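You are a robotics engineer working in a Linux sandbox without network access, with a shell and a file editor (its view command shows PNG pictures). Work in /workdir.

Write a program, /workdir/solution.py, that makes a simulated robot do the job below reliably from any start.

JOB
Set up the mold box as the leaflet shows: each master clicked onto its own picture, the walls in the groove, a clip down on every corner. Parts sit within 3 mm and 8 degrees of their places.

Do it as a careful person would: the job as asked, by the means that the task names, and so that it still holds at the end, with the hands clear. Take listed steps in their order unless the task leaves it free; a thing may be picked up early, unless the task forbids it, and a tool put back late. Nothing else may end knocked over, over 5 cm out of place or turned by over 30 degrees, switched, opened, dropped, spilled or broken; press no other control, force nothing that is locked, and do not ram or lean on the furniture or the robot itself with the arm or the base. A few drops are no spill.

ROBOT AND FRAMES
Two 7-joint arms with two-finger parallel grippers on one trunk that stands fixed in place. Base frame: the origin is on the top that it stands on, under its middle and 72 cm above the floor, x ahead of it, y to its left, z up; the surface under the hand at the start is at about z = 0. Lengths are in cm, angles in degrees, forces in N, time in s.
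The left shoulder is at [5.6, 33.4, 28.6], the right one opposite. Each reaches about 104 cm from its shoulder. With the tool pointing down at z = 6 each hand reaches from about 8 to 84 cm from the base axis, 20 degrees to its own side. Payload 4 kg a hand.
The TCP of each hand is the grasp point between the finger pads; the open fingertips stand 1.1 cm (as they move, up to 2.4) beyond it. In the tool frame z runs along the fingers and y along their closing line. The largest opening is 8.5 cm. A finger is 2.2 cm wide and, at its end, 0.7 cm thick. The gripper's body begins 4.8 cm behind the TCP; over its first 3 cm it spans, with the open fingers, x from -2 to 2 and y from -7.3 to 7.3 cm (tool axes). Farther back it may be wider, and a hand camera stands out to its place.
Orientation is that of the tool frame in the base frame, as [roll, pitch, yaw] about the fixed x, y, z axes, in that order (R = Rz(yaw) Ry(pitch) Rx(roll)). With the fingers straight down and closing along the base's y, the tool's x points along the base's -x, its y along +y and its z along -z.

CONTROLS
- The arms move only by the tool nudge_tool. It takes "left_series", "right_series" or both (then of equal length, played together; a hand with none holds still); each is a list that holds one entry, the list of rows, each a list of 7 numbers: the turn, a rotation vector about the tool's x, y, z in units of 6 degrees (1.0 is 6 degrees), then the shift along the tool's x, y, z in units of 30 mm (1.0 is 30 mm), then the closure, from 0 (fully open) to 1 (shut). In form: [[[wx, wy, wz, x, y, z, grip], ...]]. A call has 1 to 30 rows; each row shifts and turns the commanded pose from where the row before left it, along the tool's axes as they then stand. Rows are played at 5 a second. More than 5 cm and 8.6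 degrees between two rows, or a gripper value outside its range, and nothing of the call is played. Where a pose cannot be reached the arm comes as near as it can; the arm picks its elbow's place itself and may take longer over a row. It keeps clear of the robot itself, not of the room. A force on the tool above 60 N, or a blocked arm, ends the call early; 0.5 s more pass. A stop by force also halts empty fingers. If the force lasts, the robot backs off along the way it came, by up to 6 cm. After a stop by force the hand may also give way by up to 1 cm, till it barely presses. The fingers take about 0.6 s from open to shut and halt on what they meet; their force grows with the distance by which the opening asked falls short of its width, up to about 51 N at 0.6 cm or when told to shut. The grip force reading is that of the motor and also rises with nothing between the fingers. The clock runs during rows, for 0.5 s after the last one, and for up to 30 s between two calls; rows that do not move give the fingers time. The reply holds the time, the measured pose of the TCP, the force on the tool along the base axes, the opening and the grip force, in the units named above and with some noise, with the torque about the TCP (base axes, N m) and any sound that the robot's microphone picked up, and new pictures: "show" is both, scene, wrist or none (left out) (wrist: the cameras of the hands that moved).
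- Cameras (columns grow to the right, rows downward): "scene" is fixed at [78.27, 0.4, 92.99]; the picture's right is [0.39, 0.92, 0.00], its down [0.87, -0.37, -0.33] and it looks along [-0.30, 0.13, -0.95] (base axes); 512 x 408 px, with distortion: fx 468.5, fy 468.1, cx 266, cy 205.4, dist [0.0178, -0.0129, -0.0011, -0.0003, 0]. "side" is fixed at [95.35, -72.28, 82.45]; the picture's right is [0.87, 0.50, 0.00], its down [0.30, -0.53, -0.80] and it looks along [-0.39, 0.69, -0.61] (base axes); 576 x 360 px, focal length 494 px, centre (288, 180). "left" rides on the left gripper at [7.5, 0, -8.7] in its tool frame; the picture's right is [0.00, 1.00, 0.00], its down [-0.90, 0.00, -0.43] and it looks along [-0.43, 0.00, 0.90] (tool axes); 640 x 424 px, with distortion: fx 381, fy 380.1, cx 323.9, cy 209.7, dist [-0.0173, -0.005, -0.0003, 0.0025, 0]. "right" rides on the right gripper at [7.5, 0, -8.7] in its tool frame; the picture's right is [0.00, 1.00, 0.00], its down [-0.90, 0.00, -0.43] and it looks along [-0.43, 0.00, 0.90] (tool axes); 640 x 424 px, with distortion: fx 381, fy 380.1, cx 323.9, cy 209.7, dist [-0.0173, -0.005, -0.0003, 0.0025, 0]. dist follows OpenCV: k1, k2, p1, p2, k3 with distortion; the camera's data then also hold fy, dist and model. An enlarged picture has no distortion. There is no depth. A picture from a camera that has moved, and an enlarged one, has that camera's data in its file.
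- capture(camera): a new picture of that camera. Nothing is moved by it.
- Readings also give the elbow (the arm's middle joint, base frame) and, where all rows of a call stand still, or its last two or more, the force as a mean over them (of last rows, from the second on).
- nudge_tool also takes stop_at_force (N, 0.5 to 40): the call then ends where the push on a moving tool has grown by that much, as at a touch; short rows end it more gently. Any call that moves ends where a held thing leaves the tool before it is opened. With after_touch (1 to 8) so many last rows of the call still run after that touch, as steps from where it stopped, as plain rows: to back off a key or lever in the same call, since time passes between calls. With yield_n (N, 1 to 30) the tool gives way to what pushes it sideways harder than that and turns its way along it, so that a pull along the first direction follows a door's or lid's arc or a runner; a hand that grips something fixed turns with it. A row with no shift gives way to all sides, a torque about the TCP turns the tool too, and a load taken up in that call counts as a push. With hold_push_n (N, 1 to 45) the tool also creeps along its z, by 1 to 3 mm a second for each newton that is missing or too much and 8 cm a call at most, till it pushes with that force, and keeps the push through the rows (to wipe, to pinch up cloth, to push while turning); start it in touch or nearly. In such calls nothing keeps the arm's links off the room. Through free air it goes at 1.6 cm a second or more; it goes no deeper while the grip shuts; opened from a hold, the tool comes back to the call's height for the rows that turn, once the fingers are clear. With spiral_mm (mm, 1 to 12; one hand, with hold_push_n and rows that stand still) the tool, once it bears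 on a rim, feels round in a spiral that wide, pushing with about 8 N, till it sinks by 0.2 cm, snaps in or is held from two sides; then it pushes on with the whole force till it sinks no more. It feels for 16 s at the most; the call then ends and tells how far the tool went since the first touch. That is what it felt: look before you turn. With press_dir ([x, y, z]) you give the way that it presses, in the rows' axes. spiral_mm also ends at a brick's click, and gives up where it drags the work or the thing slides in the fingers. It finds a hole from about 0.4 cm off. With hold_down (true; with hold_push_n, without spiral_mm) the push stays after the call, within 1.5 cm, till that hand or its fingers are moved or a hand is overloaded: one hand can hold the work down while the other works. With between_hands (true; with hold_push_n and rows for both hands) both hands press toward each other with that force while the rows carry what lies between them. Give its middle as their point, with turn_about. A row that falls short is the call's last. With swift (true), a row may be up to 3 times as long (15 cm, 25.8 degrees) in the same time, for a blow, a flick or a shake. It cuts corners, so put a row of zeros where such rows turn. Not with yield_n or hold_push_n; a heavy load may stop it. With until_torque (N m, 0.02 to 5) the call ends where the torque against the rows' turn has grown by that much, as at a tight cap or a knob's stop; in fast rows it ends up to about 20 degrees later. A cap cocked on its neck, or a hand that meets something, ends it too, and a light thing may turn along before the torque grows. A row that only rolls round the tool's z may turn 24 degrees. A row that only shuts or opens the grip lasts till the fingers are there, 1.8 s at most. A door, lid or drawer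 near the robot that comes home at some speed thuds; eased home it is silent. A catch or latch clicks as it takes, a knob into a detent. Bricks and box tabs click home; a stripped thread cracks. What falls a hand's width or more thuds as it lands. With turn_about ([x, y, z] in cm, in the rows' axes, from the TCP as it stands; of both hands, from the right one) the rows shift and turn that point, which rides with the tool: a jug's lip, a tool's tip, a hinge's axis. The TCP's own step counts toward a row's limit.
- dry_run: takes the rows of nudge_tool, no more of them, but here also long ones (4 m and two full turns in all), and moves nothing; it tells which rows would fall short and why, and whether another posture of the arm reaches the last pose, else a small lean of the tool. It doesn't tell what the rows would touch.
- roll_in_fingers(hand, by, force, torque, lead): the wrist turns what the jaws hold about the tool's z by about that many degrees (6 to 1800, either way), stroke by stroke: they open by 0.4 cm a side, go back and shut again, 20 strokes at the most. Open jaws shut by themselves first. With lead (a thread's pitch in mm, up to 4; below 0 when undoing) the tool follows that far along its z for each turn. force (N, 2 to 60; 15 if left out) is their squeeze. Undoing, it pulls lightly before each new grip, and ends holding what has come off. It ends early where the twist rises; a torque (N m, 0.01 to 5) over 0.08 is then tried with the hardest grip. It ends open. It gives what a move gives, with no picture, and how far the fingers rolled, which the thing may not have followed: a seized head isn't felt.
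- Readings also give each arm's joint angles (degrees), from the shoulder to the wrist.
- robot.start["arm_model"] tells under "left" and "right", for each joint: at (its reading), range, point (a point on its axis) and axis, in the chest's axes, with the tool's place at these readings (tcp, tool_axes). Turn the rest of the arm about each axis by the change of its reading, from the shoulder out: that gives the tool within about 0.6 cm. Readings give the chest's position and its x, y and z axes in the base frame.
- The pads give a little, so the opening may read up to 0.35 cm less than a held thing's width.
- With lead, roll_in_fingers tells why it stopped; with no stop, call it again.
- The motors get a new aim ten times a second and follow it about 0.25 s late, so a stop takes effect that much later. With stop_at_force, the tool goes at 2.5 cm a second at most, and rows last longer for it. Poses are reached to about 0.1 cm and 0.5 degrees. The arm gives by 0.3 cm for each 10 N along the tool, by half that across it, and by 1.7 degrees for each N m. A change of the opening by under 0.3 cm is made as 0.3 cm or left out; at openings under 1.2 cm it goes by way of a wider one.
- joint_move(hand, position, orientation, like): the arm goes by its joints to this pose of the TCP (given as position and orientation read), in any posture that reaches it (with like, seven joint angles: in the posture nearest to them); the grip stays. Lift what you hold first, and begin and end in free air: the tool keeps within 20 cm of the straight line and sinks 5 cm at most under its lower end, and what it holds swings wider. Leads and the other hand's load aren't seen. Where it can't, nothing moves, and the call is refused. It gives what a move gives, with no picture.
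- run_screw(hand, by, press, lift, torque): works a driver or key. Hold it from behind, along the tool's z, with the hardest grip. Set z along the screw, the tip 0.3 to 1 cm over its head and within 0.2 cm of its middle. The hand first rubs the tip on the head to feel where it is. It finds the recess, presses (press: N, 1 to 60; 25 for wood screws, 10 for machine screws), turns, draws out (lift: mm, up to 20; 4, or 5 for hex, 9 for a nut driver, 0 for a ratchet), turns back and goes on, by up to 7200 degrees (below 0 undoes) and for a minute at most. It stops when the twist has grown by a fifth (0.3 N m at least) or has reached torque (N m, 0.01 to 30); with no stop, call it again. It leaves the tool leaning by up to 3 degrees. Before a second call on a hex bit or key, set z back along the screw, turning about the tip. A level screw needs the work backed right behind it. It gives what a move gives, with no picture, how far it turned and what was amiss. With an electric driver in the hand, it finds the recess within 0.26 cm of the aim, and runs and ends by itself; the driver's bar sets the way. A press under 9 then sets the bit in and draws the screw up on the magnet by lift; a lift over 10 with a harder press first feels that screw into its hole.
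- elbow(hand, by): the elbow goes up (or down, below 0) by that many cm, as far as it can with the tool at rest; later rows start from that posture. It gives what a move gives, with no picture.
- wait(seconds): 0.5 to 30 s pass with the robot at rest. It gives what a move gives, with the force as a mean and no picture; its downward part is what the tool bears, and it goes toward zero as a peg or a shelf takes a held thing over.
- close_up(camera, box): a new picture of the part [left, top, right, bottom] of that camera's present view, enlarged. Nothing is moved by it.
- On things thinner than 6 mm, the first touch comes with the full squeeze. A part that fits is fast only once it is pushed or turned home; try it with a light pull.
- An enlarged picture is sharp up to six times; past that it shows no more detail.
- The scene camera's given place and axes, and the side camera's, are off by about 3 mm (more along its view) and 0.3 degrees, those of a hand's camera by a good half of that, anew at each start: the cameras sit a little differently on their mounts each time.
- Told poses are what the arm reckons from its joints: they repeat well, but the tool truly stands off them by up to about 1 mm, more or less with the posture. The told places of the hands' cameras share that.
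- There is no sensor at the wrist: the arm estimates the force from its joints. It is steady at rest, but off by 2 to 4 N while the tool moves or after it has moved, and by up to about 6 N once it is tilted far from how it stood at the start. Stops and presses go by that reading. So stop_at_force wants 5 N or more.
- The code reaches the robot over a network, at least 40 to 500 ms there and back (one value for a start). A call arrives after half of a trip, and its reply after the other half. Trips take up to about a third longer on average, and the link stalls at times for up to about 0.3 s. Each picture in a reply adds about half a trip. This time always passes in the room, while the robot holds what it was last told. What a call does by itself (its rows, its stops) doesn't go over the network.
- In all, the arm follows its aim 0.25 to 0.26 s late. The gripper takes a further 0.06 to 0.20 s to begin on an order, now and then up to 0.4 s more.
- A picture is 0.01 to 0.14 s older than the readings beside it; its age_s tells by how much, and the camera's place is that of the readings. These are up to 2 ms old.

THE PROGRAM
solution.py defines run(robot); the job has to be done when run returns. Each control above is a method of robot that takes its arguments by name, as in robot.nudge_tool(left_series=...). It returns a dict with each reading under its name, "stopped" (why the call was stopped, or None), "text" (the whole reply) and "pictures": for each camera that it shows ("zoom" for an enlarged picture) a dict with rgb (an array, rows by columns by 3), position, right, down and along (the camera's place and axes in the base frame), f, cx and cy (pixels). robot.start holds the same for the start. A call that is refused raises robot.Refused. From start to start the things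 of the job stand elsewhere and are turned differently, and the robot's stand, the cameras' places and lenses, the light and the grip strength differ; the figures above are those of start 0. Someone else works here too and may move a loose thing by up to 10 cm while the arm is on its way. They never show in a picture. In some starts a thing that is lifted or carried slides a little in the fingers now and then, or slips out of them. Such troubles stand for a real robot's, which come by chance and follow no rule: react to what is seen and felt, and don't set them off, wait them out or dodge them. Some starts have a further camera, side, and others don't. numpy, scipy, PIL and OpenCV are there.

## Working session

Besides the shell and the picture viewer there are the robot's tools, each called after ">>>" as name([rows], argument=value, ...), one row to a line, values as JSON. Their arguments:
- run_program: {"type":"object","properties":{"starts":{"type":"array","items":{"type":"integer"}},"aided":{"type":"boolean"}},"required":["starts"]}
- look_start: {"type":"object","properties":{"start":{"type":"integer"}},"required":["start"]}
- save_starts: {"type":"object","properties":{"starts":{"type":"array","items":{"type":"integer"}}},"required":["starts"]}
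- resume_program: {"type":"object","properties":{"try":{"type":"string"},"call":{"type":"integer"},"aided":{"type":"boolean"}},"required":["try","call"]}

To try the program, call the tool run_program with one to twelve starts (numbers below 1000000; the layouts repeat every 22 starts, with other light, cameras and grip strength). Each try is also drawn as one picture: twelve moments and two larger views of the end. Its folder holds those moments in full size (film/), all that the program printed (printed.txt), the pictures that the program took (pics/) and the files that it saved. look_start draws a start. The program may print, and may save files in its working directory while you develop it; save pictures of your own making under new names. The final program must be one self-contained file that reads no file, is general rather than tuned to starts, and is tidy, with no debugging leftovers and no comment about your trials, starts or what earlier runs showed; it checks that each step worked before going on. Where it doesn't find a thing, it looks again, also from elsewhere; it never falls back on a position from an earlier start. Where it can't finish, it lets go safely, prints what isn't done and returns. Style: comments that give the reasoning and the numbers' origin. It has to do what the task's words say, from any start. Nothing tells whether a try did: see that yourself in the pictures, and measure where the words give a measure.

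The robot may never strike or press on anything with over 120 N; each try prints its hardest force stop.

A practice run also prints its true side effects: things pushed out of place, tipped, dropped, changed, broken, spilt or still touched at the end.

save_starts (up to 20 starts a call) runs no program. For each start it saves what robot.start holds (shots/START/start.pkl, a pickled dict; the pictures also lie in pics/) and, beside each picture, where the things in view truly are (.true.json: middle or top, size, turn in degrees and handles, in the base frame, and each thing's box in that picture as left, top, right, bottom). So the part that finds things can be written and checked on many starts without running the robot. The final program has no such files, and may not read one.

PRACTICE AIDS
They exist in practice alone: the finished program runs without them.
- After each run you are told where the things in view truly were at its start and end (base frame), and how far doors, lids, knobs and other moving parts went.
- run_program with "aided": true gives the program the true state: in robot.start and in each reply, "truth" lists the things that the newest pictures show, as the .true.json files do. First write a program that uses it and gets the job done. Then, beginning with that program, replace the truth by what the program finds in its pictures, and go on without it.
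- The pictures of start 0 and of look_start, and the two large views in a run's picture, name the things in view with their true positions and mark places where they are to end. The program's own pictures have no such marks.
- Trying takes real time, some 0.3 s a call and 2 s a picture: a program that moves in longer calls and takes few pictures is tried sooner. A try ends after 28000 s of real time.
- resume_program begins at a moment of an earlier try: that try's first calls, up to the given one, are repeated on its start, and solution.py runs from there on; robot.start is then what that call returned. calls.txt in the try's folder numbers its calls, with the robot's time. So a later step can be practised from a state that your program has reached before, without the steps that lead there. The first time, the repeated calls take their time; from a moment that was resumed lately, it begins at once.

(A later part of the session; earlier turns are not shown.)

```bash
cd /workdir && sed -n 1,330p src/80_job.py
```

```text
# -------------------------------------------------------------------------------- the job

STIFFNESS = 19.0  # N for each cm that the tool is held back from its aim
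PRESS = 50  # push fits take up to 45 N, and the force is read only to a few N
ROOM = 0.3  # kept between the hand and other things, where there is a choice
BUILDING_SITE = Box.between((-GROOVE_X - 0.6, -GROOVE_Y - 0.6, 0), (GROOVE_X + 0.6, GROOVE_Y + 0.6, 5))
MOST_GOES = 12  # for one seat; turning a part over and showing its socket take up to four


def upright(pose):
    return pose.tilt() < 8


def lean(tool):
    return angle_between(tool.R[:, 2], -Z)


def rising(tool):
    """The way out from a grip: upward, but along the pads."""
    return unit(Z - tool.R[:, 1] * tool.R[2, 1])


def takeovers(kind, boxes):
    """The grips from a part's top that keep clear of the hand that holds it, cheapest first."""
    return sorted((grip for grip in GRIPS[kind] if grip.pose.R[2, 2] < -0.99 and gap(grip.boxes(grip.pose), boxes) > 0.08),
                  key=lambda grip: grip.cost)


class Job(Robot):
    # Planning

    def cost(self, hand, grip, tool, part, room):
        """What it costs to have the tool at this pose; infinite if it doesn't fit there."""
        strain = hand.strain(tool)
        if strain == np.inf or self.bench.clearance(grip.boxes(tool) + [hand.upper_arm(tool)], part) < room:
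            return np.inf
        return strain + (lean(tool) / 45) ** 2

    def blindness(self, hand, tool, part):
        """The share of the part that walls hide from the hand's camera."""
        points, eye = part.pose(part.shape.points[::9]), (tool @ hand.camera.mount).p
        return np.any([np.zeros(len(points), bool)] + [other.box.hides(points, eye) for other in self.bench.parts
                                                       if other.kind in WALLS and other is not part], 0).mean()

    def picks(self, part, suits, room):
        """The ways to take the part where it lies, as (cost, hand, grip), cheapest first."""
        ways = []
        for grip in GRIPS[part.kind]:
            up = part.pose.R[2] @ grip.pose.R
            if up[2] < -0.45 and abs(up[1]) < 0.45:  # leaning up to about 60 degrees, and 27 across the pads
                tool = part.pose @ grip.pose
                ways += [(grip.cost + hand.strain(tool) + 0.3 * hand.parked + 2 * abs(up[1]) + (lean(tool) / 45) ** 2,
                          hand, grip) for hand in self.hands if grip.cost < 2 or not upright(part.pose)]
        for cost, hand, grip in sorted(ways, key=lambda way: way[0]):
            if cost < np.inf and suits(grip) and self.cost(hand, grip, part.pose @ grip.pose, part, room) < np.inf:
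                yield cost + 2 * self.blindness(hand, part.pose @ grip.pose, part), hand, grip

    def release_pose(self, part, seat):
        return (self.bench.plate @ seat).shifted(CLIP_LEFT_TO_PRESS * (part.kind == "clip") * Z)

    def seatings(self, hand, grip, part, seat, held):
        """The turns of the seat that a hand holding the part so can serve, as (cost, seat)."""
        twins = [seat] if part.kind == "star" and part.keyed else [seat @ Pose(R=S) for S in part.shape.symmetry]
        ways = [(self.cost(hand, grip, self.release_pose(part, twin) @ held.inverse(), part, -0.15), twin) for twin in twins]
        return sorted((way for way in ways if way[0] < np.inf), key=lambda way: way[0])

    def free_places(self, part):
        """Roomy places on the board, those near the plate first."""
        places = self.bench.board(lattice(np.arange(-24, 25, 3), np.arange(-11, 12, 2), 0))
        obstacles = self.bench.obstacles(part)
        scores = [min(gap([Box(Pose(p), (0, 0, 0))], obstacles), 5.5) - 0.03 * np.linalg.norm(p - self.bench.plate.p)
                  - 0.03 * np.linalg.norm(p - part.pose.p) for p in places]
        chosen = []
        for p in places[np.argsort(scores)[::-1]]:
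            if len(chosen) < 3 and all(np.linalg.norm(p - other) > 8 for other in chosen):
                chosen.append(p)
        return chosen

    def restings(self, hand, grip, part, places, held, room):
        """Where a hand holding the part so can stand it upright, as (cost, the part's pose)."""
        if part.kind in WALLS:
            poses = [holder.pose @ HOLDER.pose.inverse() @ flat(0, 0, 0, yaw) for holder in self.bench.holders
                     if all(gap([holder], [other.box]) > 0 for other in self.bench.parts if other is not part)
                     for yaw in (0, 180)]
        else:
            tipped = stood(part.shape, held.inverse())
            poses = [Pose(p, self.bench.plate.R @ turn(yaw * Z)) @ tipped for p in places for yaw in range(0, 360, 30)]
        ways = [(self.cost(hand, grip, pose.shifted(TOUCH_DOWN * Z) @ held.inverse(), part, room)
                 + turned(pose, self.bench.plate) / 200, pose) for pose in poses if lean(pose @ held.inverse()) < 70]
        return sorted((way for way in ways if way[0] < np.inf), key=lambda way: way[0])

    def plan(self, parts, seat=None):
        """Which of these parts to take, with which hand and grip, and whether it can go straight
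        to the seat. If not it is first stood upright somewhere else, by one hand or by both."""
        for room in (ROOM, 0.05):
            ways = [(cost + more, part, hand, grip, self.release_pose(part, twin))
                    for part in parts if seat and upright(part.pose)
                    for cost, hand, grip in self.picks(part, lambda grip: grip.neat, room)
                    for more, twin in self.seatings(hand, grip, part, seat, grip.pose.inverse())[:1]]
            if way := self.first_in_reach(ways):
                return *way, "seat"
            ways = [(cost + more, part, hand, grip, pose) for part in parts for places in [self.free_places(part)]
                    for cost, hand, grip in itertools.islice(self.picks(part, lambda grip: grip.can_stand(part.shape), room), 16)
                    for more, pose in self.restings(hand, grip, part, places, grip.pose.inverse(), room)[:1]]
            if way := self.first_in_reach(ways):
                return *way, "rest"
            ways = [(cost, part, hand, grip, part.pose) for part in parts if part.pose.tilt() > 60
                    for cost, hand, grip in itertools.islice(
                        self.picks(part, lambda grip: takeovers(part.kind, grip.boxes(grip.pose)), room), 6)]
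            if way := self.first_in_reach(ways):
                return *way, "pass"
        return None

    def first_in_reach(self, ways):
        for cost, part, hand, grip, goal in sorted(ways, key=lambda way: way[0])[:10]:
            start, end = part.pose @ grip.pose, goal @ grip.pose
            self.park(self.other(hand))
            if hand.can_pass(start.raised(14), start, start.raised(14), end.raised(14), end):
                dbg('plan', part.kind, hand.side, round(cost, 2), 'grip', D(grip.pose), round(grip.width, 2), 'twists', round(hand.twist(start)), round(hand.twist(end)), 'leans', round(lean(start)), round(lean(end)))  #dbg
                return part, hand, grip
            dbg('out of reach', hand.side, round(hand.twist(start)), round(hand.twist(end)))  #dbg
        return None

    # Taking hold

    def vantage(self, hand, part, tool):
        """A pose above the grip from which the hand's camera sees the whole part."""
        if part.kind in WALLS and upright(part.pose):  # its ends show only from the side
            poses = [tool.shifted(tool.R @ (-1, side, -11.5)) for side in (-8, 8)]
        else:
            poses = [tool.shifted(-6.5 * tool.R[:, 2]).raised(tool.p[2] + 6.5)]
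        poses = [pose for pose in poses if self.bench.clearance(hand.boxes(pose), part) > 1 and hand.strain(pose) < np.inf]
        return min(poses, key=hand.strain, default=tool.shifted(6.5 * Z))

    def look_closely(self, hand, part):
        view = self.sight_part(hand.camera, part)
        if not view:
            self.bench.parts.remove(part)
            self.mirages.append(part)
            raise Setback(f"the {part.kind} isn't where it was")
        return view

    def pick(self, part, hand, grip):
        """Takes hold of the part. Returns False if a close look shows that the plan doesn't fit it."""
        shape, planned, tool = part.shape, part.pose, part.pose @ grip.pose
        roomy = self.bench.clearance(moved(fingers(grip.width, grip.width + 4 * SPARE), tool), part) > ROOM
        opening = grip.width + (4 if roomy else 2) * SPARE + 0.1
        hand.jaws(opening)
        self.travel(hand, self.vantage(hand, part, tool))
        far = self.look_closely(hand, part)
        if part.shape is not shape or not alike(shape, part.pose, planned, 0.8, 12):
            return False
        level, wall = abs(part.pose.R[2]).max() > 0.999, part.kind in WALLS
        shape, standing = EXACT[part.kind], wall and upright(part.pose)
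        if standing:
            part.pose = refine(shape, slid(shape, [part.pose], far, square(0.4, 0.04)), [far], FINE, SLIDING)
            dbg('outline', round(Fit(shape, part.pose, [far]).quality, 2), D(part.pose), view=far, items=[(shape, part.pose)])  #dbg
        tool = part.pose @ grip.pose
        above = (3.0 if standing else 2.0) * rising(tool)
        hand.move(tool.shifted(above).raised(hand.pose.p[2]), tool.shifted(above))
        near = self.picture_of(hand.camera, part.pose(shape.corners), 0.8, part)
        if wall and level:
            pose = refine(shape, part.pose, [near] if standing else [far, near], COARSE[1:] + FINE, SLIDING)
        else:  # two views give the height as this arm reckons it, which may be 1 mm off the true one
            pose = refine(shape, part.pose, [far, near], COARSE[2:] + FINE, motions([Z] if level else [X, Y, Z], [X, Y, Z]))
        dbg('near', round(Fit(shape, pose, [near]).quality, 2), D(pose), D(part.pose.inverse() @ pose), view=near, items=[(shape, pose)])  #dbg
        if Fit(shape, pose, [near]).quality < CONVINCING[part.kind] - 0.15:
            raise Setback(f"the {part.kind} has moved")
        part.pose, tool = pose, pose @ grip.pose
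        self.bench.note_holder(part)
        if wall and level and not standing:  # its edges are so low that the tips may as well brush the ground
            tool = tool.shifted(-0.08 * Z)
        hand.settle(tool.shifted(above), 0.12)
        if hand.feel(tool, 10, 0.5):
            raise Setback(f"the fingers met something beside the {part.kind}")
        hand.settle(tool, 0.06)
        hand.jaws(0)
        dbg('gripped', hand.opening, round(grip.width, 2), hand.reading('grip_force'), hand.reading('wrist_force'))  #dbg
        if not -0.4 < hand.opening - grip.width < 0.2 and (grip.neat or hand.opening < 0.3):
            hand.jaws(opening)
            raise Setback(f"the fingers missed the {part.kind}")
        self.note_load(hand, part, grip)
        hand.move(hand.pose.shifted(above), step=1.0)
        return True

    def note_load(self, hand, part, grip):
        """Finds how the part sits in the hand after the pads have pushed it straight."""
        held = hand.pose.inverse() @ part.pose
        squared = turn(swing(held.R @ grip.pose.R[:, 1], Y)) @ held.R
        hand.load = Load(part, Pose(held.p - Y * (held.p + squared @ grip.pose.p)[1], squared), hand.opening, grip)
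        if part.kind not in WALLS:
            self.check_load(hand, SLIDING)

    def check_load(self, hand, freedom=None):
        """Looks how the load sits in the fingers, and takes that into account.

        The camera tells depth poorly, so the load is allowed only the given freedom, or none
        along the fingers, unless a free fit is clearly better. A wall is seen edge-on, which
        shows only how it sits across the pads.
        """
        load, shape = hand.load, EXACT[hand.load.part.kind]
        view = self.picture_of(hand.camera, (hand.pose @ load.held)(shape.corners), 1.0, load.part)
        pose, (x, y, z) = hand.pose @ load.held, hand.pose.R.T

        def fitted(guess, freedom):
            return Fit(shape, refine(shape, guess, [view], COARSE[2:] + FINE, freedom), [view])

        if load.part.kind in WALLS:
            fit = fitted(pose, motions([z], [y]))
        else:
            freedom = motions([z], [x, y]) if freedom is None else freedom
            shifts = square(0.8, 0.05)[:, :2] @ freedom[1:, 3:]
            fit = best([fitted(guess, freedom) for guess in (pose, slid(shape, [pose], view, shifts))])
            guesses = [fit.pose]
            if fit.quality < 0.8:
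                guesses += [slid(shape, [Pose(pose.p + deeper * z, turn(angle * y) @ pose.R)], view, shifts)
                            for deeper in (0, 0.4) for angle in range(-30, 31, 10)]
            free = best([fitted(guess, np.eye(6)) for guess in guesses])
            dbg('load0', round(fit.quality, 2), round(free.quality, 2))  #dbg
            fit = free if free.quality > fit.quality + 0.06 else fit
        dbg('load', round(fit.quality, 2), D(Pose((hand.pose.inverse() @ fit.pose).p - load.held.p, (hand.pose.inverse() @ fit.pose).R @ load.held.R.T)), hand.opening, truth(load.part.kind, pose), D(fit.pose), view=view, items=[(shape, fit.pose)])  #dbg
        if fit.quality < CONVINCING[load.part.kind] - 0.2:
            raise Setback(f"the {load.part.kind} has turned in the fingers")
        load.held = hand.pose.inverse() @ fit.pose

    def way_out(self, part):
        """The level step that gives a lying part most room, without taking it deeper into anything."""
        frame = flat(*part.pose.p[:2], 0, heading(part.pose.R[:, 0]))
        corners = frame.inverse()(part.pose(part.shape.corners))
        outline, low = Box.between(corners.min(0), corners.max(0)).moved(frame), corners[:, 2].min()
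        obstacles = [box for box in self.bench.obstacles(part) + [BOARD.box.moved(self.bench.board)]
                     if box.pose.p[2] + box.half[2] > low + 0.4]
        ways = []
        for angle, length in itertools.product(range(0, 360, 15), (3, 6, 9)):
            step = length * turn(angle * Z) @ X
            gaps = np.array([[gap([outline.moved(Pose(t * step))], [box]) for box in obstacles] for t in np.linspace(0, 1, 6)])
            if (gaps > np.minimum(gaps[0], 0.4) - 0.1).all():
                uneven = np.ptp(self.bench.ground(frame(corners) + step))
                ways.append((min(gaps[-1].min(), 3.5) - 0.1 * length - 3 * uneven, angle, step))
        return max(ways)[2] if ways else None

    def drag(self, part):
        """Slides a part that can't be gripped where it lies, with the shut fingertips on top of it."""
        step = self.way_out(part)
        if step is None or part.kind in WALLS and upright(part.pose) or self.bench.hover(part.shape, part.pose) > 1.5:
            return False
        top = np.array([*part.pose.p[:2], part.pose(part.shape.corners)[:, 2].max() + fingertip(0)])
        ways = [(hand.strain(tool) + hand.strain(tool.shifted(step)), hand, tool)
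                for hand in self.hands for twist in range(40, 281, 20) for tool in [hand.facing(top, twist)]
                if self.bench.clearance(moved(fingers(0, 0) + HAND_BODY, tool), part) > 0
                and self.bench.clearance(moved(fingers(0, 0) + HAND_BODY, tool.shifted(step)), part) > 0]
        cost, hand, tool = min(ways, key=lambda way: way[0], default=(np.inf, None, None))
        if cost == np.inf:
            return False
        hand.jaws(0)
        self.travel(hand, tool.shifted(1.5 * Z))
        hand.feel(Pose(part.pose.p + (fingertip(0) - 0.3) * Z, tool.R))
        hand.play(rows_through(hand.path([hand.pose.shifted(step)], 0.5), hand.closure), hold_push_n=8)
        dbg('dragged', part.kind, np.round(step, 1), D(tool.inverse() @ hand.pose), said(hand), truth(part.kind, part.pose))  #dbg
        hand.move(hand.pose.shifted(3 * Z), step=1.5)
        part.pose = part.pose.shifted(step)
        return True

    # Letting go

    def ease(self, hand):
        """Takes the push off the tool, which would otherwise spring down when it lets go."""
        for _ in range(4):
            push = hand.reading("wrist_force")[2]
            if push < 6:
                break
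            hand.move(hand.pose.shifted((push - 3) / STIFFNESS * Z))

    def let_go(self, hand):
        if hand.load:
            self.ease(hand)
            hand.load.part.pose, hand.load = hand.pose @ hand.load.held, None
        hand.jaws(hand.opening + 2 * SPARE + 0.1)
        hand.move(hand.pose.shifted(3.5 * rising(hand.pose)), step=1.5)

    def rest(self, hand):
        """Stands the load upright on a free part of the board, or a wall in a holder."""
        load, part = hand.load, hand.load.part
        ways = self.restings(hand, load.grip, part, self.free_places(part), load.held, -0.5)
        roomy = self.restings(hand, load.grip, part, self.free_places(part), load.held, ROOM)
        if not ways:
            raise Setback(f"there is no place to put the {part.kind} down")
        pose = (roomy or ways)[0][1]
        self.travel(hand, (pose @ load.held.inverse()).shifted(3 * Z))
        self.check_load(hand)
        tool = pose @ load.held.inverse()
        hand.settle(tool.shifted(2.8 * Z), 0.06 if part.kind in WALLS else 0.15)
        hand.feel(tool.shifted(-0.5 * Z), 6)
        if part.kind in WALLS and hand.pose.p[2] > tool.p[2] + 1.2:  # on the holder's rim
            hand.stay(5, hold_push_n=8, spiral_mm=3)
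            dbg('spiral', D(tool.inverse() @ hand.pose), said(hand))  #dbg
        dbg('rested', part.kind, D(tool.inverse() @ hand.pose), truth(part.kind, pose))  #dbg
        self.let_go(hand)
        part.pose = pose.levelled().shifted(-self.bench.hover(part.shape, pose.levelled()) * Z)

    # Both hands

    def meet(self, giver, offers):
        """Holds the load out so that the other hand can be in one of the offered poses (given in
        the part's frame), and brings that hand to 6 cm short of it. Returns that offer's index."""
        taker, load, ways = self.other(giver), giver.load, []
        middle = np.array([max(self.bench.board.p[0] + 3, 50), np.clip(self.bench.board.p[1], -8, 8), 0])
        for height, slant, yaw in itertools.product((16, 19, 24), (90, 45, 0), range(0, 360, 15)):
            R = tool_axes(yaw, -taker.outward * slant * X)
            for index, offer in enumerate(offers):
                pose = Pose(middle + height * Z, R @ offer.R.T)
                ours, theirs = pose @ load.held.inverse(), pose @ offer
                if ours.R[2, 2] < 0.2 and ours.R[1, 2] * giver.outward < 0.1:
                    ways.append((giver.strain(ours) + taker.strain(theirs) + height / 4, index, ours, theirs))
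        obstacles = [OVER_ALL, LEAFLET.moved(self.bench.leaflet)]
        for cost, index, ours, theirs in sorted(ways, key=lambda way: way[0]):
            short = theirs.shifted(-6 * theirs.R[:, 2])
            if (cost < np.inf and gap(giver.boxes(ours) + taker.boxes(short), obstacles) > 1
                    and giver.can_pass(*self.route(giver, ours)) and taker.can_pass(short)):
                dbg('meet', round(cost, 2), np.round(ours.p), round(giver.twist(ours)), round(taker.twist(theirs)), 'leans', round(lean(ours)), round(lean(theirs)))  #dbg
                self.travel(giver, ours)
                self.check_load(giver)
                self.travel(taker, short.shifted(-6 * theirs.R[:, 2]), alone=False)
                taker.move(short)
                return index
        raise Setback("the hands find no way to meet")

    def sight_offer(self, giver):
```

```bash
cd /workdir && sed -n 330,620p src/80_job.py; cat dev/debug.py; cat dev/odd.py
```

```text
    def sight_offer(self, giver):
        """The other hand's picture of the load, and the load's pose as that hand reckons it."""
        shape, pose, freedom = EXACT[giver.load.part.kind], giver.pose @ giver.load.held, np.eye(6)
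        view = self.other(giver).camera.zoom(pose(shape.corners), 1.0)
        view.blockers += moved(fingers(giver.opening + 0.1, giver.opening + 0.1), giver.pose)
        axes = view.camera.R
        if giver.load.part.kind in WALLS:  # the pads on its edges have squared the rest
            axes, freedom = pose.R, motions([pose.R[:, 2]], pose.R.T[:2])
        near = slid(shape, [pose], view, square(0.8, 0.05) @ axes.T)
        fit = Fit(shape, refine(shape, near, [view], COARSE + FINE, freedom), [view])
        dbg('offer', round(fit.quality, 2), D(pose.inverse() @ fit.pose), view=view, items=[(shape, fit.pose)])  #dbg
        if fit.quality < 0.45:
            raise Setback(f"the {giver.load.part.kind} doesn't show to the other hand")
        return view, fit.pose

    def read_socket(self, hand):
        """The star looks the same in five turns, but its square socket fits the peg in only one."""
        self.other(hand).jaws(FULL_OPENING)
        self.meet(hand, [Pose((0, 0, -1), turn(yaw * Z)) for yaw in range(0, 360, 30)])
        view, pose = self.sight_offer(hand)
        turns = [Pose(R=S) for S in hand.load.part.shape.symmetry]
        qualities = [Fit(SOCKET, refine(SOCKET, pose @ twin, [view], FINE, motions([], [X, Y, Z])), [view], 0.02).quality
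                     for twin in turns]
        dbg('socket', np.round(qualities, 2), view=view, items=[(SOCKET, pose @ turns[np.argmax(qualities)])])  #dbg
        hand.load.held = hand.load.held @ turns[np.argmax(qualities)]
        hand.load.part.keyed = True
        self.withdraw(self.other(hand))

    def withdraw(self, hand):
        hand.move(hand.pose.shifted(-6 * hand.pose.R[:, 2]), step=2)
        self.park(hand)

    def hand_over(self, giver):
        """Passes a part that lay upside down or flat to the other hand, which takes it from its top."""
        taker, load, part = self.other(giver), giver.load, giver.load.part
        grips = takeovers(part.kind, load.grip.boxes(load.grip.pose))[:6]
        taker.jaws(max(grip.width for grip in grips) + 2.0)
        grip = grips[self.meet(giver, [grip.pose for grip in grips])]
        for _ in range(2):
            tool = self.sight_offer(giver)[1] @ grip.pose
            taker.settle(tool.shifted(-2.0 * tool.R[:, 2]), 0.06)
        if taker.feel(tool):
            raise Setback("the hands touched each other")
        taker.settle(tool, 0.06)
        taker.jaws(0)
        dbg('taken', taker.opening, grip.width, D(grip.pose), taker.reading('wrist_force'))  #dbg
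        if taker.opening < 0.3:
            raise Setback(f"the other hand missed the {part.kind}")
        giver.load, taker.load = None, Load(part, grip.pose.inverse(), taker.opening, grip)
        giver.jaws(load.width + 2 * SPARE)
        self.withdraw(giver)
        return taker

    # Putting in place

    def watch_plate(self, hand):
        load = hand.load and hand.load.part.shape.box.moved(hand.pose @ hand.load.held)
        pose = self.sight_plate(hand.camera, self.bench.plate, load)
        if not pose:
            raise Setback("the plate isn't where it was")
        self.bench.put_plate(pose)

    def insert(self, hand, seat):
        """Lowers the load into its seat until it rests there, or until the fingers are in the way."""
        load, part = hand.load, hand.load.part
        # How high above its seat the part first meets what it has to slide into.
        entry = {"long wall": GROOVE_DEPTH, "short wall": 2 * WALL_HALF, "clip": CLIP_SLOT}.get(part.kind, PEG_HEIGHT)
        home, wall = CLIP_LEFT_TO_PRESS * (part.kind == "clip"), part.kind in WALLS
        # A master rests 1 mm above its click, and 5 mm above it on top of its peg. A wall may have
        # slid down in the fingers unseen, so anything less than the groove's depth counts as in.
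        margin = GROOVE_DEPTH - 0.12 if wall else max(home + 0.15, 0.28)
        start = entry + (0.9 if wall else 0.3)

        def tool(height, along=0.0):
            return self.bench.plate @ seat @ Pose((along, 0, height)) @ load.held.inverse()

        def height():
            return (hand.pose @ load.held).p[2] - (self.bench.plate @ seat).p[2]

        hand.snapped = False
        self.travel(hand, tool(entry + 2.0))
        # A wall's place along the pads is the least sure; its chamfers catch the groove from 0.17 cm off.
        for along in (0, 0.2, -0.2) if wall else (0, 0):
            self.watch_plate(hand)
            self.check_load(hand)
            hand.settle(tool(entry + 1.5, along), 0.15)
            if hand.feel(tool(start, along)):
                break
            hand.settle(tool(start, along))
            hand.feel(tool(home - 0.2, along), step=0.2)
            dbg('lowered', part.kind, round(height(), 2), hand.reading('wrist_force'), hand.reading('torque'), D(tool(height()).inverse() @ hand.pose), said(hand))  #dbg
            if height() > margin and part.kind in PEG_X:
                hand.stay(5, hold_push_n=12, spiral_mm=3)
                dbg('spiral', round(height(), 2), hand.reading('wrist_force'), D(tool(height()).inverse() @ hand.pose), said(hand))  #dbg
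            if height() <= margin:
                return
            hand.move(tool(entry + 2.0, along), step=1.5)
        part.keyed = part.kind != "star"
        raise Setback(f"the {part.kind} doesn't go in")

    def press(self, hand, part):
        """Pushes the part with the shut fingertips, harder and harder until it is home.

        Under a push the arm gives upward and outward, about its shoulder. Each step aims as
        much inward, and gives way to any push from the side, so the loose plate isn't dragged.
        """
        top = part.pose(part.shape.box.half * Z) + fingertip(0) * Z

        def push():
            return hand.reading("wrist_force")[2]

        def home():  # masters click; a clip only has to be down, to within the height's accuracy
            return hand.snapped or part.kind == "clip" and push() > 12 and -0.35 < hand.pose.p[2] - top[2] < 0.15

        hand.snapped = False
        hand.jaws(0)
        tool = Pose(top, tool_axes(yaw_and_lean(hand.pose.R)[0]))
        hand.settle(tool.shifted(1.5 * Z), 0.15)
        hand.feel(tool.shifted(-0.2 * Z))
        hand.stay(3)
        idle, arm = hand.reading("wrist_force") * (1, 1, 0), top - hand.shoulder
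        inward = (arm * (1, 1, 0)) * arm[2] / (arm[:2] @ arm[:2]) - Z
        dbg('touch', np.round(hand.pose.p - top, 2), hand.reading('wrist_force'))  #dbg
        steps = []
        while not home() and push() < PRESS and len(steps) < 12 and hand.pose.p[2] > top[2] - 0.35:
            steps.append(min(9, PRESS + 3 - push()) / STIFFNESS * inward
                         + (hand.reading("wrist_force") * (1, 1, 0) - idle) / (2 * STIFFNESS))
            hand.move(hand.pose.shifted(steps[-1]))
        dbg('press', len(steps), np.round(hand.pose.p - top, 2), hand.reading('wrist_force'), hand.snapped)  #dbg
        part.home = home()
        hand.move(hand.pose.shifted(-sum(steps)), hand.pose.shifted(3 * Z - sum(steps)), step=1.0)
        if not part.home:
            part.seat = None
            raise Setback(f"the {part.kind} wasn't pressed home")
        dbg('SEATED', part.kind, truth(part.kind, part.pose))  #dbg

    def place(self, hand, seat):
        part, held = hand.load.part, hand.load.held
        try:
            self.insert(hand, seat)
            self.ease(hand)
            hand.load = None
        finally:  # also a part that slips out over its seat is first looked for there
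            if not hand.load and np.linalg.norm(((hand.pose @ held).p - (self.bench.plate @ seat).p)[:2]) < 1.5:
                part.seat, part.home = seat, hand.snapped or part.kind in WALLS  # walls stand loosely
        self.let_go(hand)
        self.watch_plate(hand)
        if not hand.snapped and not self.sits(hand.camera, part):
            raise Setback(f"the {part.kind} doesn't show in its place")
        if not part.home:
            self.press(hand, part)
        else: dbg('SEATED', part.kind, truth(part.kind, part.pose))  #dbg

    def fill(self, kind, seat):
        """One go at getting a part of this kind nearer to this seat."""
        for part in self.bench.seated():
            if not part.home:
                hand = self.handiest(part.pose.p)
                self.travel(hand, hand.facing(part.pose.p + 8 * Z, 150))
                self.watch_plate(hand)
                return self.press(hand, part)
        loose = self.bench.loose
        strays = [part for part in loose if gap([part.box], [BUILDING_SITE.moved(self.bench.plate)]) < 0]
        parts = [part for part in strays or loose if part.kind == kind]
        neighbours = [other for other in loose if other.kind not in WALLS and other not in parts
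                      and any(gap([part.box], [other.box]) < 3 for part in parts)]
        plan = self.plan(parts, seat) or self.plan(strays + neighbours)
        if not plan:
            for part in parts + strays:
                if not part.seen_close:
                    hand = self.handiest(part.pose.p)
                    self.travel(hand, self.overlook(hand, part.pose.p, 13, 150))
                    self.look_closely(hand, part)
                    return
                if self.drag(part):
                    raise Setback(f"the {part.kind} had to be slid into the open")
            raise Setback(f"no {kind} can be taken")
        part, hand, grip, purpose = plan
        if not self.pick(part, hand, grip):
            return
        if purpose == "pass":
            hand = self.hand_over(hand)
        if purpose == "seat":
            if not part.keyed:
                self.read_socket(hand)
            for _, twin in self.seatings(hand, grip, part, seat, hand.load.held)[:1]:
                return self.place(hand, twin)
        self.rest(hand)

    # Setbacks and checks

    def set_down(self, hand):
        """Puts down whatever the hand holds, however it holds it."""
        part = hand.load.part
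        hand.load.width = hand.opening
        hand.move(hand.pose.shifted(3 * rising(hand.pose)), step=1.0)
        try:
            return self.rest(hand)
        except Setback:
            if not hand.load:
                raise
        hand.load.width = hand.opening
        tool = hand.pose if lean(hand.pose) < 40 else hand.facing(hand.pose.p, 160)
        tool = Pose(self.free_places(part)[0], tool.R)
        self.travel(hand, tool.shifted(11 * Z))
        hand.feel(tool, 6)
        self.let_go(hand)
        part.keyed = part.kind != "star"

    def free_hands(self):
        """Empties and parks both hands, the empty one first since it may be in the other's way."""
        for hand in sorted(self.hands, key=lambda hand: bool(hand.load)):
            if hand.load:
                self.set_down(hand)
                self.park(hand)
            elif not hand.parked:
                self.withdraw(hand)

    def inspect(self):
        """Checks that what hasn't clicked in is still in its seat. Returns whether it all is."""
        hand = self.handiest(self.bench.plate.p)
        doubted = [part for part in self.bench.seated() if not (part.home and part.kind in PEG_X)]
        for twist in (60, 150, 240):
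            if doubted:
                self.travel(hand, self.overlook(hand, self.bench.plate.p, 18, twist))
                self.watch_plate(hand)
                doubted = [part for part in doubted if not self.sits(hand.camera, part)]
        for part in doubted:
            part.seat, part.home = None, False
        return not doubted

    def open_seats(self):
        return [(kind, seat) for kind, seat in SEATS
                if not any(part.home and np.allclose(part.seat.p, seat.p) for part in self.bench.seated())]

    def work(self):
        """Fills the seats in the leaflet's order, with a fresh look round after each setback."""
        goes = collections.Counter()
        surveyed = False
        while goes[len(self.open_seats())] < MOST_GOES:
            goes[len(self.open_seats())] += 1
            try:
                if not surveyed:
                    if self.bench.leaflet:
                        self.free_hands()
                    if self.oriented:
                        self.find_plate()
                        self.inspect()
                    else:
                        self.get_bearings()
                    self.survey()
                    surveyed = True
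                if self.open_seats():
                    self.fill(*self.open_seats()[0])
                elif self.inspect():
                    return self.free_hands()
                else:
                    raise Setback("a part has left its place")
            except (Setback, self.robot.Refused) as setback:
                print("Setback:", setback)
                dbg('SETBACK', setback, [(h.opening, said(h)) for h in self.hands])  #dbg
                surveyed = False
                if too_many(): break  #dbg
        self.give_up()

    def give_up(self):
        for _ in range(3):
            with contextlib.suppress(Setback, self.robot.Refused):
                self.free_hands()
        print("Not done:", ", ".join(kind for kind, _ in self.open_seats()) or "the last check")


def run(robot):
    robot = wrap(robot)  #dbg
    Job(robot).work()


import builtins, time as _time, os as _os
_S = {'n': 0, 't': 0.0, 'truth': [], 'log': None, 'k': 0}
def D(p):
    return '<%s|%s>' % (' '.join('%.2f' % v for v in p.p), ' '.join('%.1f' % v for v in turn_vector(p.R)))
def said(h):
    skip = ('time', 'left_', 'right_', 'chest', 'left joints', 'right joints', 'truth', 'pictures')
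    return ' / '.join(l[:70] for l in h.reply['text'].split('\n') if not l.startswith(skip) and 'as was asked' not in l)
def truth(kind, pose):
    c = [t for t in _S['truth'] if kind in t['name']]
    if not c: return ''
    t = min(c, key=lambda t: np.linalg.norm(t['centre'] - pose.p))
    return 'TRUE %s y%s t%s' % (t['centre'], t['yaw'], t['tilt'])
def dbg(*a, view=None, items=()):
    if _S['log'] is None: _S['log'] = open('log.txt', 'w')
    tag = ''
    if view is not None:
        _S['k'] += 1; tag = '[o%03d]' % _S['k']
        im = view.rgb[:, :, ::-1].copy()
        for shape, pose in items:
            P = pose(shape.points[shape.visible(pose.inverse()(view.camera.p))]); P = P[view.shows(P)] if len(P) else P
            for u in view.project(P): cv2.circle(im, tuple(int(x) for x in np.round(u * 8)), 9, (0, 255, 0), -1, cv2.LINE_AA, 3)
        cv2.imwrite('o%03d.jpg' % _S['k'], im, [cv2.IMWRITE_JPEG_QUALITY, 80])
    txt = ' '.join(str(x) for x in a).replace('np.float64', '').replace('np.float32', '').replace("'", '')
    builtins.print('#%d %.0fs' % (_S['n'], _S['t']), txt, tag, file=_S['log'], flush=True)
class wrap:
    def __init__(s, r): s._r = r
    def __getattr__(s, k):
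        v = getattr(s._r, k)
        if k in ('start', 'Refused') or not callable(v): return v
        def f(**kw):
            _S['n'] += 1
            r = v(**kw)
            if 'time' in r: _S['t'] = r['time']
            if r.get('truth'): _S['truth'] = r['truth']
            extra = [l[:90] for l in r["text"].split("\n") if l.startswith(("sound", "heard", "stopped")) and "as was asked" not in l or 'out of reach' in l] if k != 'dry_run' else []
            if extra: dbg('  >', k, {a: b for a, b in kw.items() if 'series' not in a}, extra)
            return r
        return f

def too_many():
    _S['bad'] = _S.get('bad', 0) + 1
    return _S['bad'] >= 6
import sys,re
def nums(s): return [float(x) for x in re.findall(r'-?\d+\.?\d*',s)]
for d in sys.argv[1:]:
    print('==',d); presses=[]; low=[]
    for l in open('runs/%s/log.txt'%d):
        l=l.rstrip(); w=l.split(); k=w[2]; show=False
        P=[nums(x) for x in re.findall(r'<([^>]*)>',l)]
        if k in('SETBACK','spiral','dragged','taken','rested','out'): show=True
        elif k=='>' : show='snap' not in l and 'stop_at_force' not in l
        elif k=='plate':
            q=max(nums(l[l.index('['):l.index(']')])); show=q<0.8 or (max(map(abs,P[0][:2]))>0.35 and w[3] not in('scene','side') and int(w[0][1:])>25)
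        elif k=='sight':
            show='None' in l or nums(l[l.index('(('):])[0]<(0.6 if 'wall' in l else 0.74) or max(map(abs,P[1][:3]))>0.5
        elif k=='near': show=float(w[3])<0.68 or max(map(abs,P[1][:3]))>0.2
        elif k=='load': show=float(w[3])<0.66 or max(map(abs,P[0][:3]))>0.3 or max(map(abs,P[0][3:]))>6
        elif k=='lowered':
            h=nums(l[l.index('lowered'):])[0]; low.append(h); show=h>(0.5 if 'clip' in l else 0.2)
        elif k=='sits': show=nums(l[l.index('sits'):])[0]<0.5 or max(map(abs,P[0][:2]))>0.25
        elif k=='teal': show=nums(l[l.index('teal'):])[0]<0.6
        elif k=='press': presses.append(round(nums(l[l.rindex('['):])[2]))
        elif k=='socket': v=sorted(nums(l[l.index('['):l.index(']')])); show=v[-1]-v[-2]<0.2
        elif k=='offer': show=float(w[3])<0.65
        elif k=='plan': show=float(re.search(r' (\d+\.\d+) grip',l).group(1))>0.9
        elif k=='spot': show='TRUE' in l and nums(l[l.index(', ('):])[0]>0.5 and sum((a-b)**2 for a,b in zip(P[0][:3],nums(l[l.index('TRUE'):])[:3]))>0.4
        if show: print(l[:190])
    print('press',presses,'low',low)
```

>>> run_program(starts=[17,6,4,3], aided=true)

```text
start 17: the program ran to its end; ended at 896 s after 470 calls; force stops 0; side effects: none; picture: runs/021_start17/film.png
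truly, at the start (base frame, cm): long wall middle [29.3, -13.8, 3.4], turned 45.0 degrees; long wall middle [24.4, -8.8, 3.4], turned 45.0 degrees; short wall middle [49.1, 15.2, 3.4], turned 135.0 degrees; short wall middle [54.1, 20.2, 3.4], turned 135.0 degrees; corner clip middle [51.8, 6.4, 1.8], turned 171.0 degrees; corner clip middle [57.5, -8.5, 1.4], turned -43.0 degrees; corner clip middle [54.2, -11.4, 1.3], turned -145.0 degrees; corner clip middle [40.4, 11.9, 1.8], turned -146.0 degrees; heart master middle [20.0, -8.0, 1.6], turned -158.0 degrees; star master middle [42.9, -23.3, 0.6], turned -163.0 degrees; drop master middle [27.3, 3.2, 1.6], turned -151.0 degrees; mold box leaflet middle [25.5, 27.2, 13.3], turned 45.0 degrees; mold base plate middle [42.4, 0.0, 2.0], turned 45.0 degrees; mold kit board middle [41.7, 0.7, 1.2], turned 45.0 degrees
truly, at the end (base frame, cm): long wall middle [45.6, -3.1, 4.0], turned 45.0 degrees; long wall middle [39.5, 2.9, 4.0], turned 45.0 degrees; short wall middle [38.3, -4.4, 4.0], turned 135.0 degrees; short wall middle [46.8, 4.2, 4.0], turned 135.0 degrees; corner clip middle [43.8, 7.2, 6.2], turned -134.0 degrees; corner clip middle [49.8, 1.2, 6.2], turned -135.0 degrees; corner clip middle [41.3, -7.5, 6.2], turned -135.0 degrees; corner clip middle [35.2, -1.4, 6.2], turned -135.0 degrees; heart master middle [40.0, -2.8, 3.0], turned 45.0 degrees; star master middle [42.4, 0.0, 3.0], turned 45.0 degrees; drop master middle [45.1, 2.6, 3.0], turned 45.0 degrees; mold box leaflet middle [25.5, 27.2, 13.3], turned 45.0 degrees

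start 6: the program ran to its end; ended at 1152 s after 591 calls; force stops 0; side effects: none; picture: runs/021_start6/film.png
truly, at the start (base frame, cm): long wall middle [29.3, -13.8, 3.4], turned 45.0 degrees; long wall middle [24.4, -8.8, 3.4], turned 45.0 degrees; short wall middle [49.1, 15.2, 3.4], turned 135.0 degrees; short wall middle [54.1, 20.2, 3.4], turned 135.0 degrees; corner clip middle [55.6, 14.1, 1.8], turned -56.0 degrees; corner clip middle [53.8, 5.7, 1.8], turned -172.0 degrees; corner clip middle [27.9, 5.2, 1.8], turned -7.0 degrees; corner clip middle [67.7, 16.9, 1.8], turned -117.0 degrees; heart master middle [50.2, -14.8, 1.0], turned -1.0 degrees; star master middle [39.9, 19.1, 1.6], turned -85.0 degrees; drop master middle [18.2, -8.4, 1.6], turned -123.0 degrees; mold box leaflet middle [20.0, 21.9, 13.3], turned 42.0 degrees; mold base plate middle [42.4, 0.0, 2.0], turned 45.0 degrees; mold kit board middle [41.7, 0.7, 1.2], turned 45.0 degrees
truly, at the end (base frame, cm): long wall middle [29.3, -13.8, 3.4], turned 45.0 degrees; long wall middle [24.4, -8.8, 3.4], turned 45.0 degrees; short wall middle [49.1, 15.2, 3.4], turned 135.0 degrees; short wall middle [54.1, 20.2, 3.4], turned 135.0 degrees; corner clip middle [55.6, 14.1, 1.8], turned -56.0 degrees; corner clip middle [53.8, 5.7, 1.8], turned -172.0 degrees; corner clip middle [27.9, 5.2, 1.8], turned -7.0 degrees; corner clip middle [67.7, 16.9, 1.8], turned -117.0 degrees; heart master middle [40.0, -2.2, 3.0], turned 45.0 degrees; star master middle [42.5, 0.5, 3.0], turned 45.0 degrees; drop master middle [18.2, -8.4, 1.6], turned -123.0 degrees; mold box leaflet middle [20.0, 21.9, 13.3], turned 42.0 degrees
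Setback: the drop isn't where it was
Setback: the drop isn't where it was
Setback: no drop can be taken
Setback: the drop isn't where it was
Setback: the drop isn't where it was
Setback: the drop isn't where it was
Not done: drop, long wall, long wall, short wall, short wall, clip, clip, clip, clip

start 4: the program ran to its end; ended at 649 s after 223 calls; force stops 0; side effects: none; picture: runs/021_start4/film.png
truly, at the start (base frame, cm): long wall middle [50.5, -9.0, 3.4], turned 90.0 degrees; long wall middle [43.5, -9.0, 3.4], turned 90.0 degrees; short wall middle [44.0, 25.5, 3.4], turned 180.0 degrees; short wall middle [44.0, 32.5, 3.4], turned 180.0 degrees; corner clip middle [55.1, 22.4, 1.8], turned -85.0 degrees; corner clip middle [36.6, 20.0, 1.8], turned 16.0 degrees; corner clip middle [66.8, 6.9, 1.3], turned -36.0 degrees; corner clip middle [64.2, 17.2, 1.8], turned 151.0 degrees; heart master middle [34.3, -10.6, 1.6], turned -59.0 degrees; star master middle [41.2, 5.3, 1.6], turned 104.0 degrees; drop master middle [39.9, -9.0, 1.6], turned 88.0 degrees; mold base plate middle [50.0, 10.0, 2.0], turned 90.0 degrees; mold kit board middle [49.0, 10.0, 1.2], turned 90.0 degrees; mold box leaflet middle [16.4, 2.7, 13.3], turned 89.0 degrees
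truly, at the end (base frame, cm): long wall middle [50.5, -9.0, 3.4], turned 90.0 degrees; long wall middle [43.5, -9.0, 3.4], turned 90.0 degrees; short wall middle [44.0, 25.5, 3.4], turned -180.0 degrees; short wall middle [44.0, 32.5, 3.4], turned -180.0 degrees; corner clip middle [55.1, 22.4, 1.8], turned -85.0 degrees; corner clip middle [36.6, 20.0, 1.8], turned 16.0 degrees; corner clip middle [66.8, 6.9, 1.3], turned -36.0 degrees; corner clip middle [64.2, 17.2, 1.8], turned 151.0 degrees; heart master middle [50.6, 6.2, 3.0], turned 90.0 degrees; star master middle [50.3, 9.9, 3.0], turned 90.0 degrees; drop master middle [37.3, -13.8, 1.6], turned 86.0 degrees
Setback: no drop can be taken
Setback: no drop can be taken
Setback: no drop can be taken
Setback: no drop can be taken
Setback: the drop isn't where it was
Setback: the drop has moved
Not done: drop, long wall, long wall, short wall, short wall, clip, clip, clip, clip

start 3: the program ran to its end; ended at 799 s after 481 calls; force stops 0; side effects: none; picture: runs/021_start3/film.png
truly, at the start (base frame, cm): long wall middle [50.5, -19.0, 3.4], turned 90.0 degrees; long wall middle [43.5, -19.0, 3.4], turned 90.0 degrees; short wall middle [44.0, 15.5, 3.4], turned 180.0 degrees; short wall middle [44.0, 22.5, 3.4], turned 180.0 degrees; corner clip middle [34.7, 4.4, 1.8], turned 94.0 degrees; corner clip middle [64.5, -3.2, 1.8], turned -63.0 degrees; corner clip middle [66.7, 21.9, 0.8], turned 173.0 degrees; corner clip middle [34.5, 9.4, 1.8], turned -77.0 degrees; heart master middle [54.7, -22.9, 1.6], turned -162.0 degrees; star master middle [57.4, -16.3, 1.6], turned 22.0 degrees; drop master middle [64.2, 2.6, 1.6], turned -104.0 degrees; mold base plate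 middle [50.0, 0.0, 2.0], turned 90.0 degrees; mold kit board middle [49.0, 0.0, 1.2], turned 90.0 degrees; mold box leaflet middle [18.0, 2.3, 13.3], turned 87.0 degrees
truly, at the end (base frame, cm): long wall middle [54.2, -0.4, 4.0], turned 90.0 degrees; long wall middle [45.7, -0.4, 4.0], turned 90.0 degrees; short wall middle [49.9, -6.4, 4.0], turned 180.0 degrees; short wall middle [49.9, 5.6, 4.0], turned 180.0 degrees; corner clip middle [45.6, 5.7, 6.2], turned 0.0 degrees; corner clip middle [54.1, -6.5, 6.2], turned 180.0 degrees; corner clip middle [54.2, 5.7, 6.2], turned -90.0 degrees; corner clip middle [45.6, -6.4, 6.2], turned -90.0 degrees; heart master middle [50.0, -4.1, 3.0], turned 90.0 degrees; star master middle [49.8, -0.4, 3.0], turned 90.0 degrees; drop master middle [49.9, 3.3, 3.0], turned 90.0 degrees
Setback: the clip has moved
Setback: no clip can be taken
Setback: the clip isn't where it was
Setback: the clip isn't where it was
```

```bash
cd /workdir && python dev/odd.py 021_start17 021_start3 | cut -c1-200
```

```text
== 021_start17
#34 77s spot scene [42.5  0.3  2. ] (star, (0.62), 19, <42.59 -0.18 2.95|69.1 -166.2 0.0>, TRUE [42.9, -23.3, 0.6] y-163.0 t0) [o011]
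#39 77s plan star left 1.1 grip <-0.09 0.20 2.16|98.4 -135.4 13.0> 2.86 twists 183 131 leans 15 15
#52 148s rested star <-0.03 -0.04 0.09|0.1 0.4 0.3> TRUE [58.2, 1.2, 1.6] y-172.0 t0
#105 260s plan heart left 1.74 grip <0.41 0.06 2.18|-157.0 71.6 20.7> 2.67 twists 96 201 leans 15 15
#120 294s rested heart <-0.02 -0.05 -0.07|-0.1 0.4 -0.2> TRUE [34.1, 8.4, 1.6] y45.0 t0
#361 709s plan clip right 3.8 grip <0.00 1.59 2.16|100.8 -100.8 41.8> 2.6 twists 218 270 leans 45 25
#376 742s rested clip <0.10 -0.03 -0.06|-0.0 -0.2 0.4> TRUE [58.0, 1.2, 2.1] y-105.0 t20
#419 817s rested clip <-0.00 -0.07 -0.06|-0.1 -0.0 0.0> TRUE [41.0, -15.7, 2.1] y-135.0 t19
press [25, 25, 25, 12, 18, 14, 13] low [0.07, 0.11, -0.01, -0.07, -0.03, -0.04, -0.04, 0.24, 0.2, 0.27, 0.31]
== 021_start3
#79 168s plan heart right 1.46 grip <-0.00 -0.08 2.13|0.0 180.0 0.0> 2.85 twists 174 304 leans 0 0
#116 225s plan drop left 1.29 grip <0.00 0.06 2.11|0.0 180.0 0.0> 3.07 twists 284 124 leans 0 0
#138 262s lowered drop 0.28 [1.3 0.5 1.3] [0.12 0.16 0.07] <0.01 -0.04 0.00|0.2 -0.2 0.2>
#139 279s spiral 0.25 [5.1 2.4 6.4] <0.37 -0.15 0.00|0.6 0.1 1.2> the left tool went since the first touch: [0.07, -0.34, -0.01]
#361 614s near 0.14 <66.75 21.87 0.82|0.0 0.0 -7.6> <-0.03 0.01 0.02|-0.0 0.0 -0.2> [o089]
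#361 614s SETBACK the clip has moved [(4.56, ), (0.0, )]
#367 625s teal [ 0.46 13.25]
#369 625s teal [0.53 8.85]
#375 632s sight scene clip ((0.23), 1, <67.37 20.13 0.80|0.0 0.0 -111.8>, <0.81 -1.63 0.00|0.0 0.0 -104.4>) TRUE [68.8, 19.8, 0.8] y172.0 t0 [o099]
#377 632s spot scene [43.7 -6.3  2. ] (clip, (0.9), 17, <44.25 -6.37 3.50|-13.6 14.2 -89.5>, TRUE [45.6, -6.4, 6.2] y-90.0 t0) [o100]
#378 632s plan clip left 3.08 grip <0.00 -2.19 0.80|-90.7 90.7 52.4> 2.6 twists 148 158 leans 42 40
#381 643s sight left clip ((0.68), 1, <44.68 -5.40 4.51|-83.7 0.1 158.1>, <-0.98 0.10 1.08|57.2 57.0 -76.9>) TRUE [45.6, -6.4, 6.2] y-90.0 t0 [o101]
#381 643s SETBACK no clip can be taken [(4.56, ), (0.0, )]
#387 656s teal [ 0.48 12.99]
#389 656s teal [0.53 8.94]
#395 664s sight scene clip ((0.89), 1, <44.27 -6.30 3.65|-13.3 21.8 -89.7>, <0.92 -0.93 -0.15|-78.2 4.4 -2.6>) TRUE [45.6, -6.4, 6.2] y-90.0 t0 [o111]
#396 664s plan clip left 3.07 grip <0.00 -2.19 0.80|-90.7 90.7 52.4> 2.6 twists 129 158 leans 38 40
#399 672s sight left clip ((0.43), 1, <44.16 -5.44 3.20|0.0 0.0 88.4>, <-0.81 0.07 -0.54|-7.9 -34.9 175.9>) TRUE [45.6, -6.4, 6.2] y-90.0 t0 [o112]
#399 672s SETBACK the clip isnt where it was [(3.64, ), (0.0, )]
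#405 684s teal [ 0.46 13.23]
#407 684s teal [0.53 8.97]
#414 691s spot scene [43.7 -6.3  2. ] (clip, (0.9), 17, <44.25 -6.37 3.50|-13.6 14.2 -89.5>, TRUE [45.6, -6.4, 6.2] y-90.0 t0) [o122]
#415 691s spot scene [43.7  6.2  2. ] (clip, (0.74), 16, <44.34 6.15 3.18|5.6 -13.5 -3.4>, TRUE [45.7, 5.7, 6.2] y0.0 t0) [o123]
#416 691s plan clip left 1.81 grip <-0.98 0.00 2.12|0.0 165.0 -0.0> 2.6 twists 131 150 leans 29 15
#419 703s sight left clip ((0.5), 1, <44.48 5.61 3.20|0.0 0.0 -1.2>, <0.18 -0.53 0.04|-5.7 13.5 2.2>) TRUE [45.7, 5.7, 6.2] y0.0 t0 [o124]
#419 703s SETBACK the clip isnt where it was [(4.56, ), (0.0, )]
#425 714s teal [ 0.46 13.24]
#427 714s teal [0.53 8.79]
#434 721s spot scene [43.7 -6.3  2. ] (clip, (0.9), 17, <44.25 -6.37 3.50|-13.5 14.3 -89.5>, TRUE [45.6, -6.4, 6.2] y-90.0 t0) [o134]
#435 721s spot scene [43.7  6.2  2. ] (clip, (0.74), 16, <44.34 6.15 3.18|5.7 -13.7 -3.4>, TRUE [45.7, 5.7, 6.2] y0.0 t0) [o135]
#436 721s spot scene [52.7 -6.5  2. ] (drop, (0.72), 12, <53.01 -7.31 3.40|-77.8 60.2 58.0>, TRUE [49.9, 3.3, 3.0] y90.0 t0) [o136]
#472 790s teal [ 0.47 12.88]
#474 790s teal [0.52 8.79]
press [31, 21, 28, 20, 18, 15, 15] low [0.11, 0.08, 0.28, 0.03, 0.01, -0.09, 0.02, 0.19, 0.27, 0.3, 0.23]
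```

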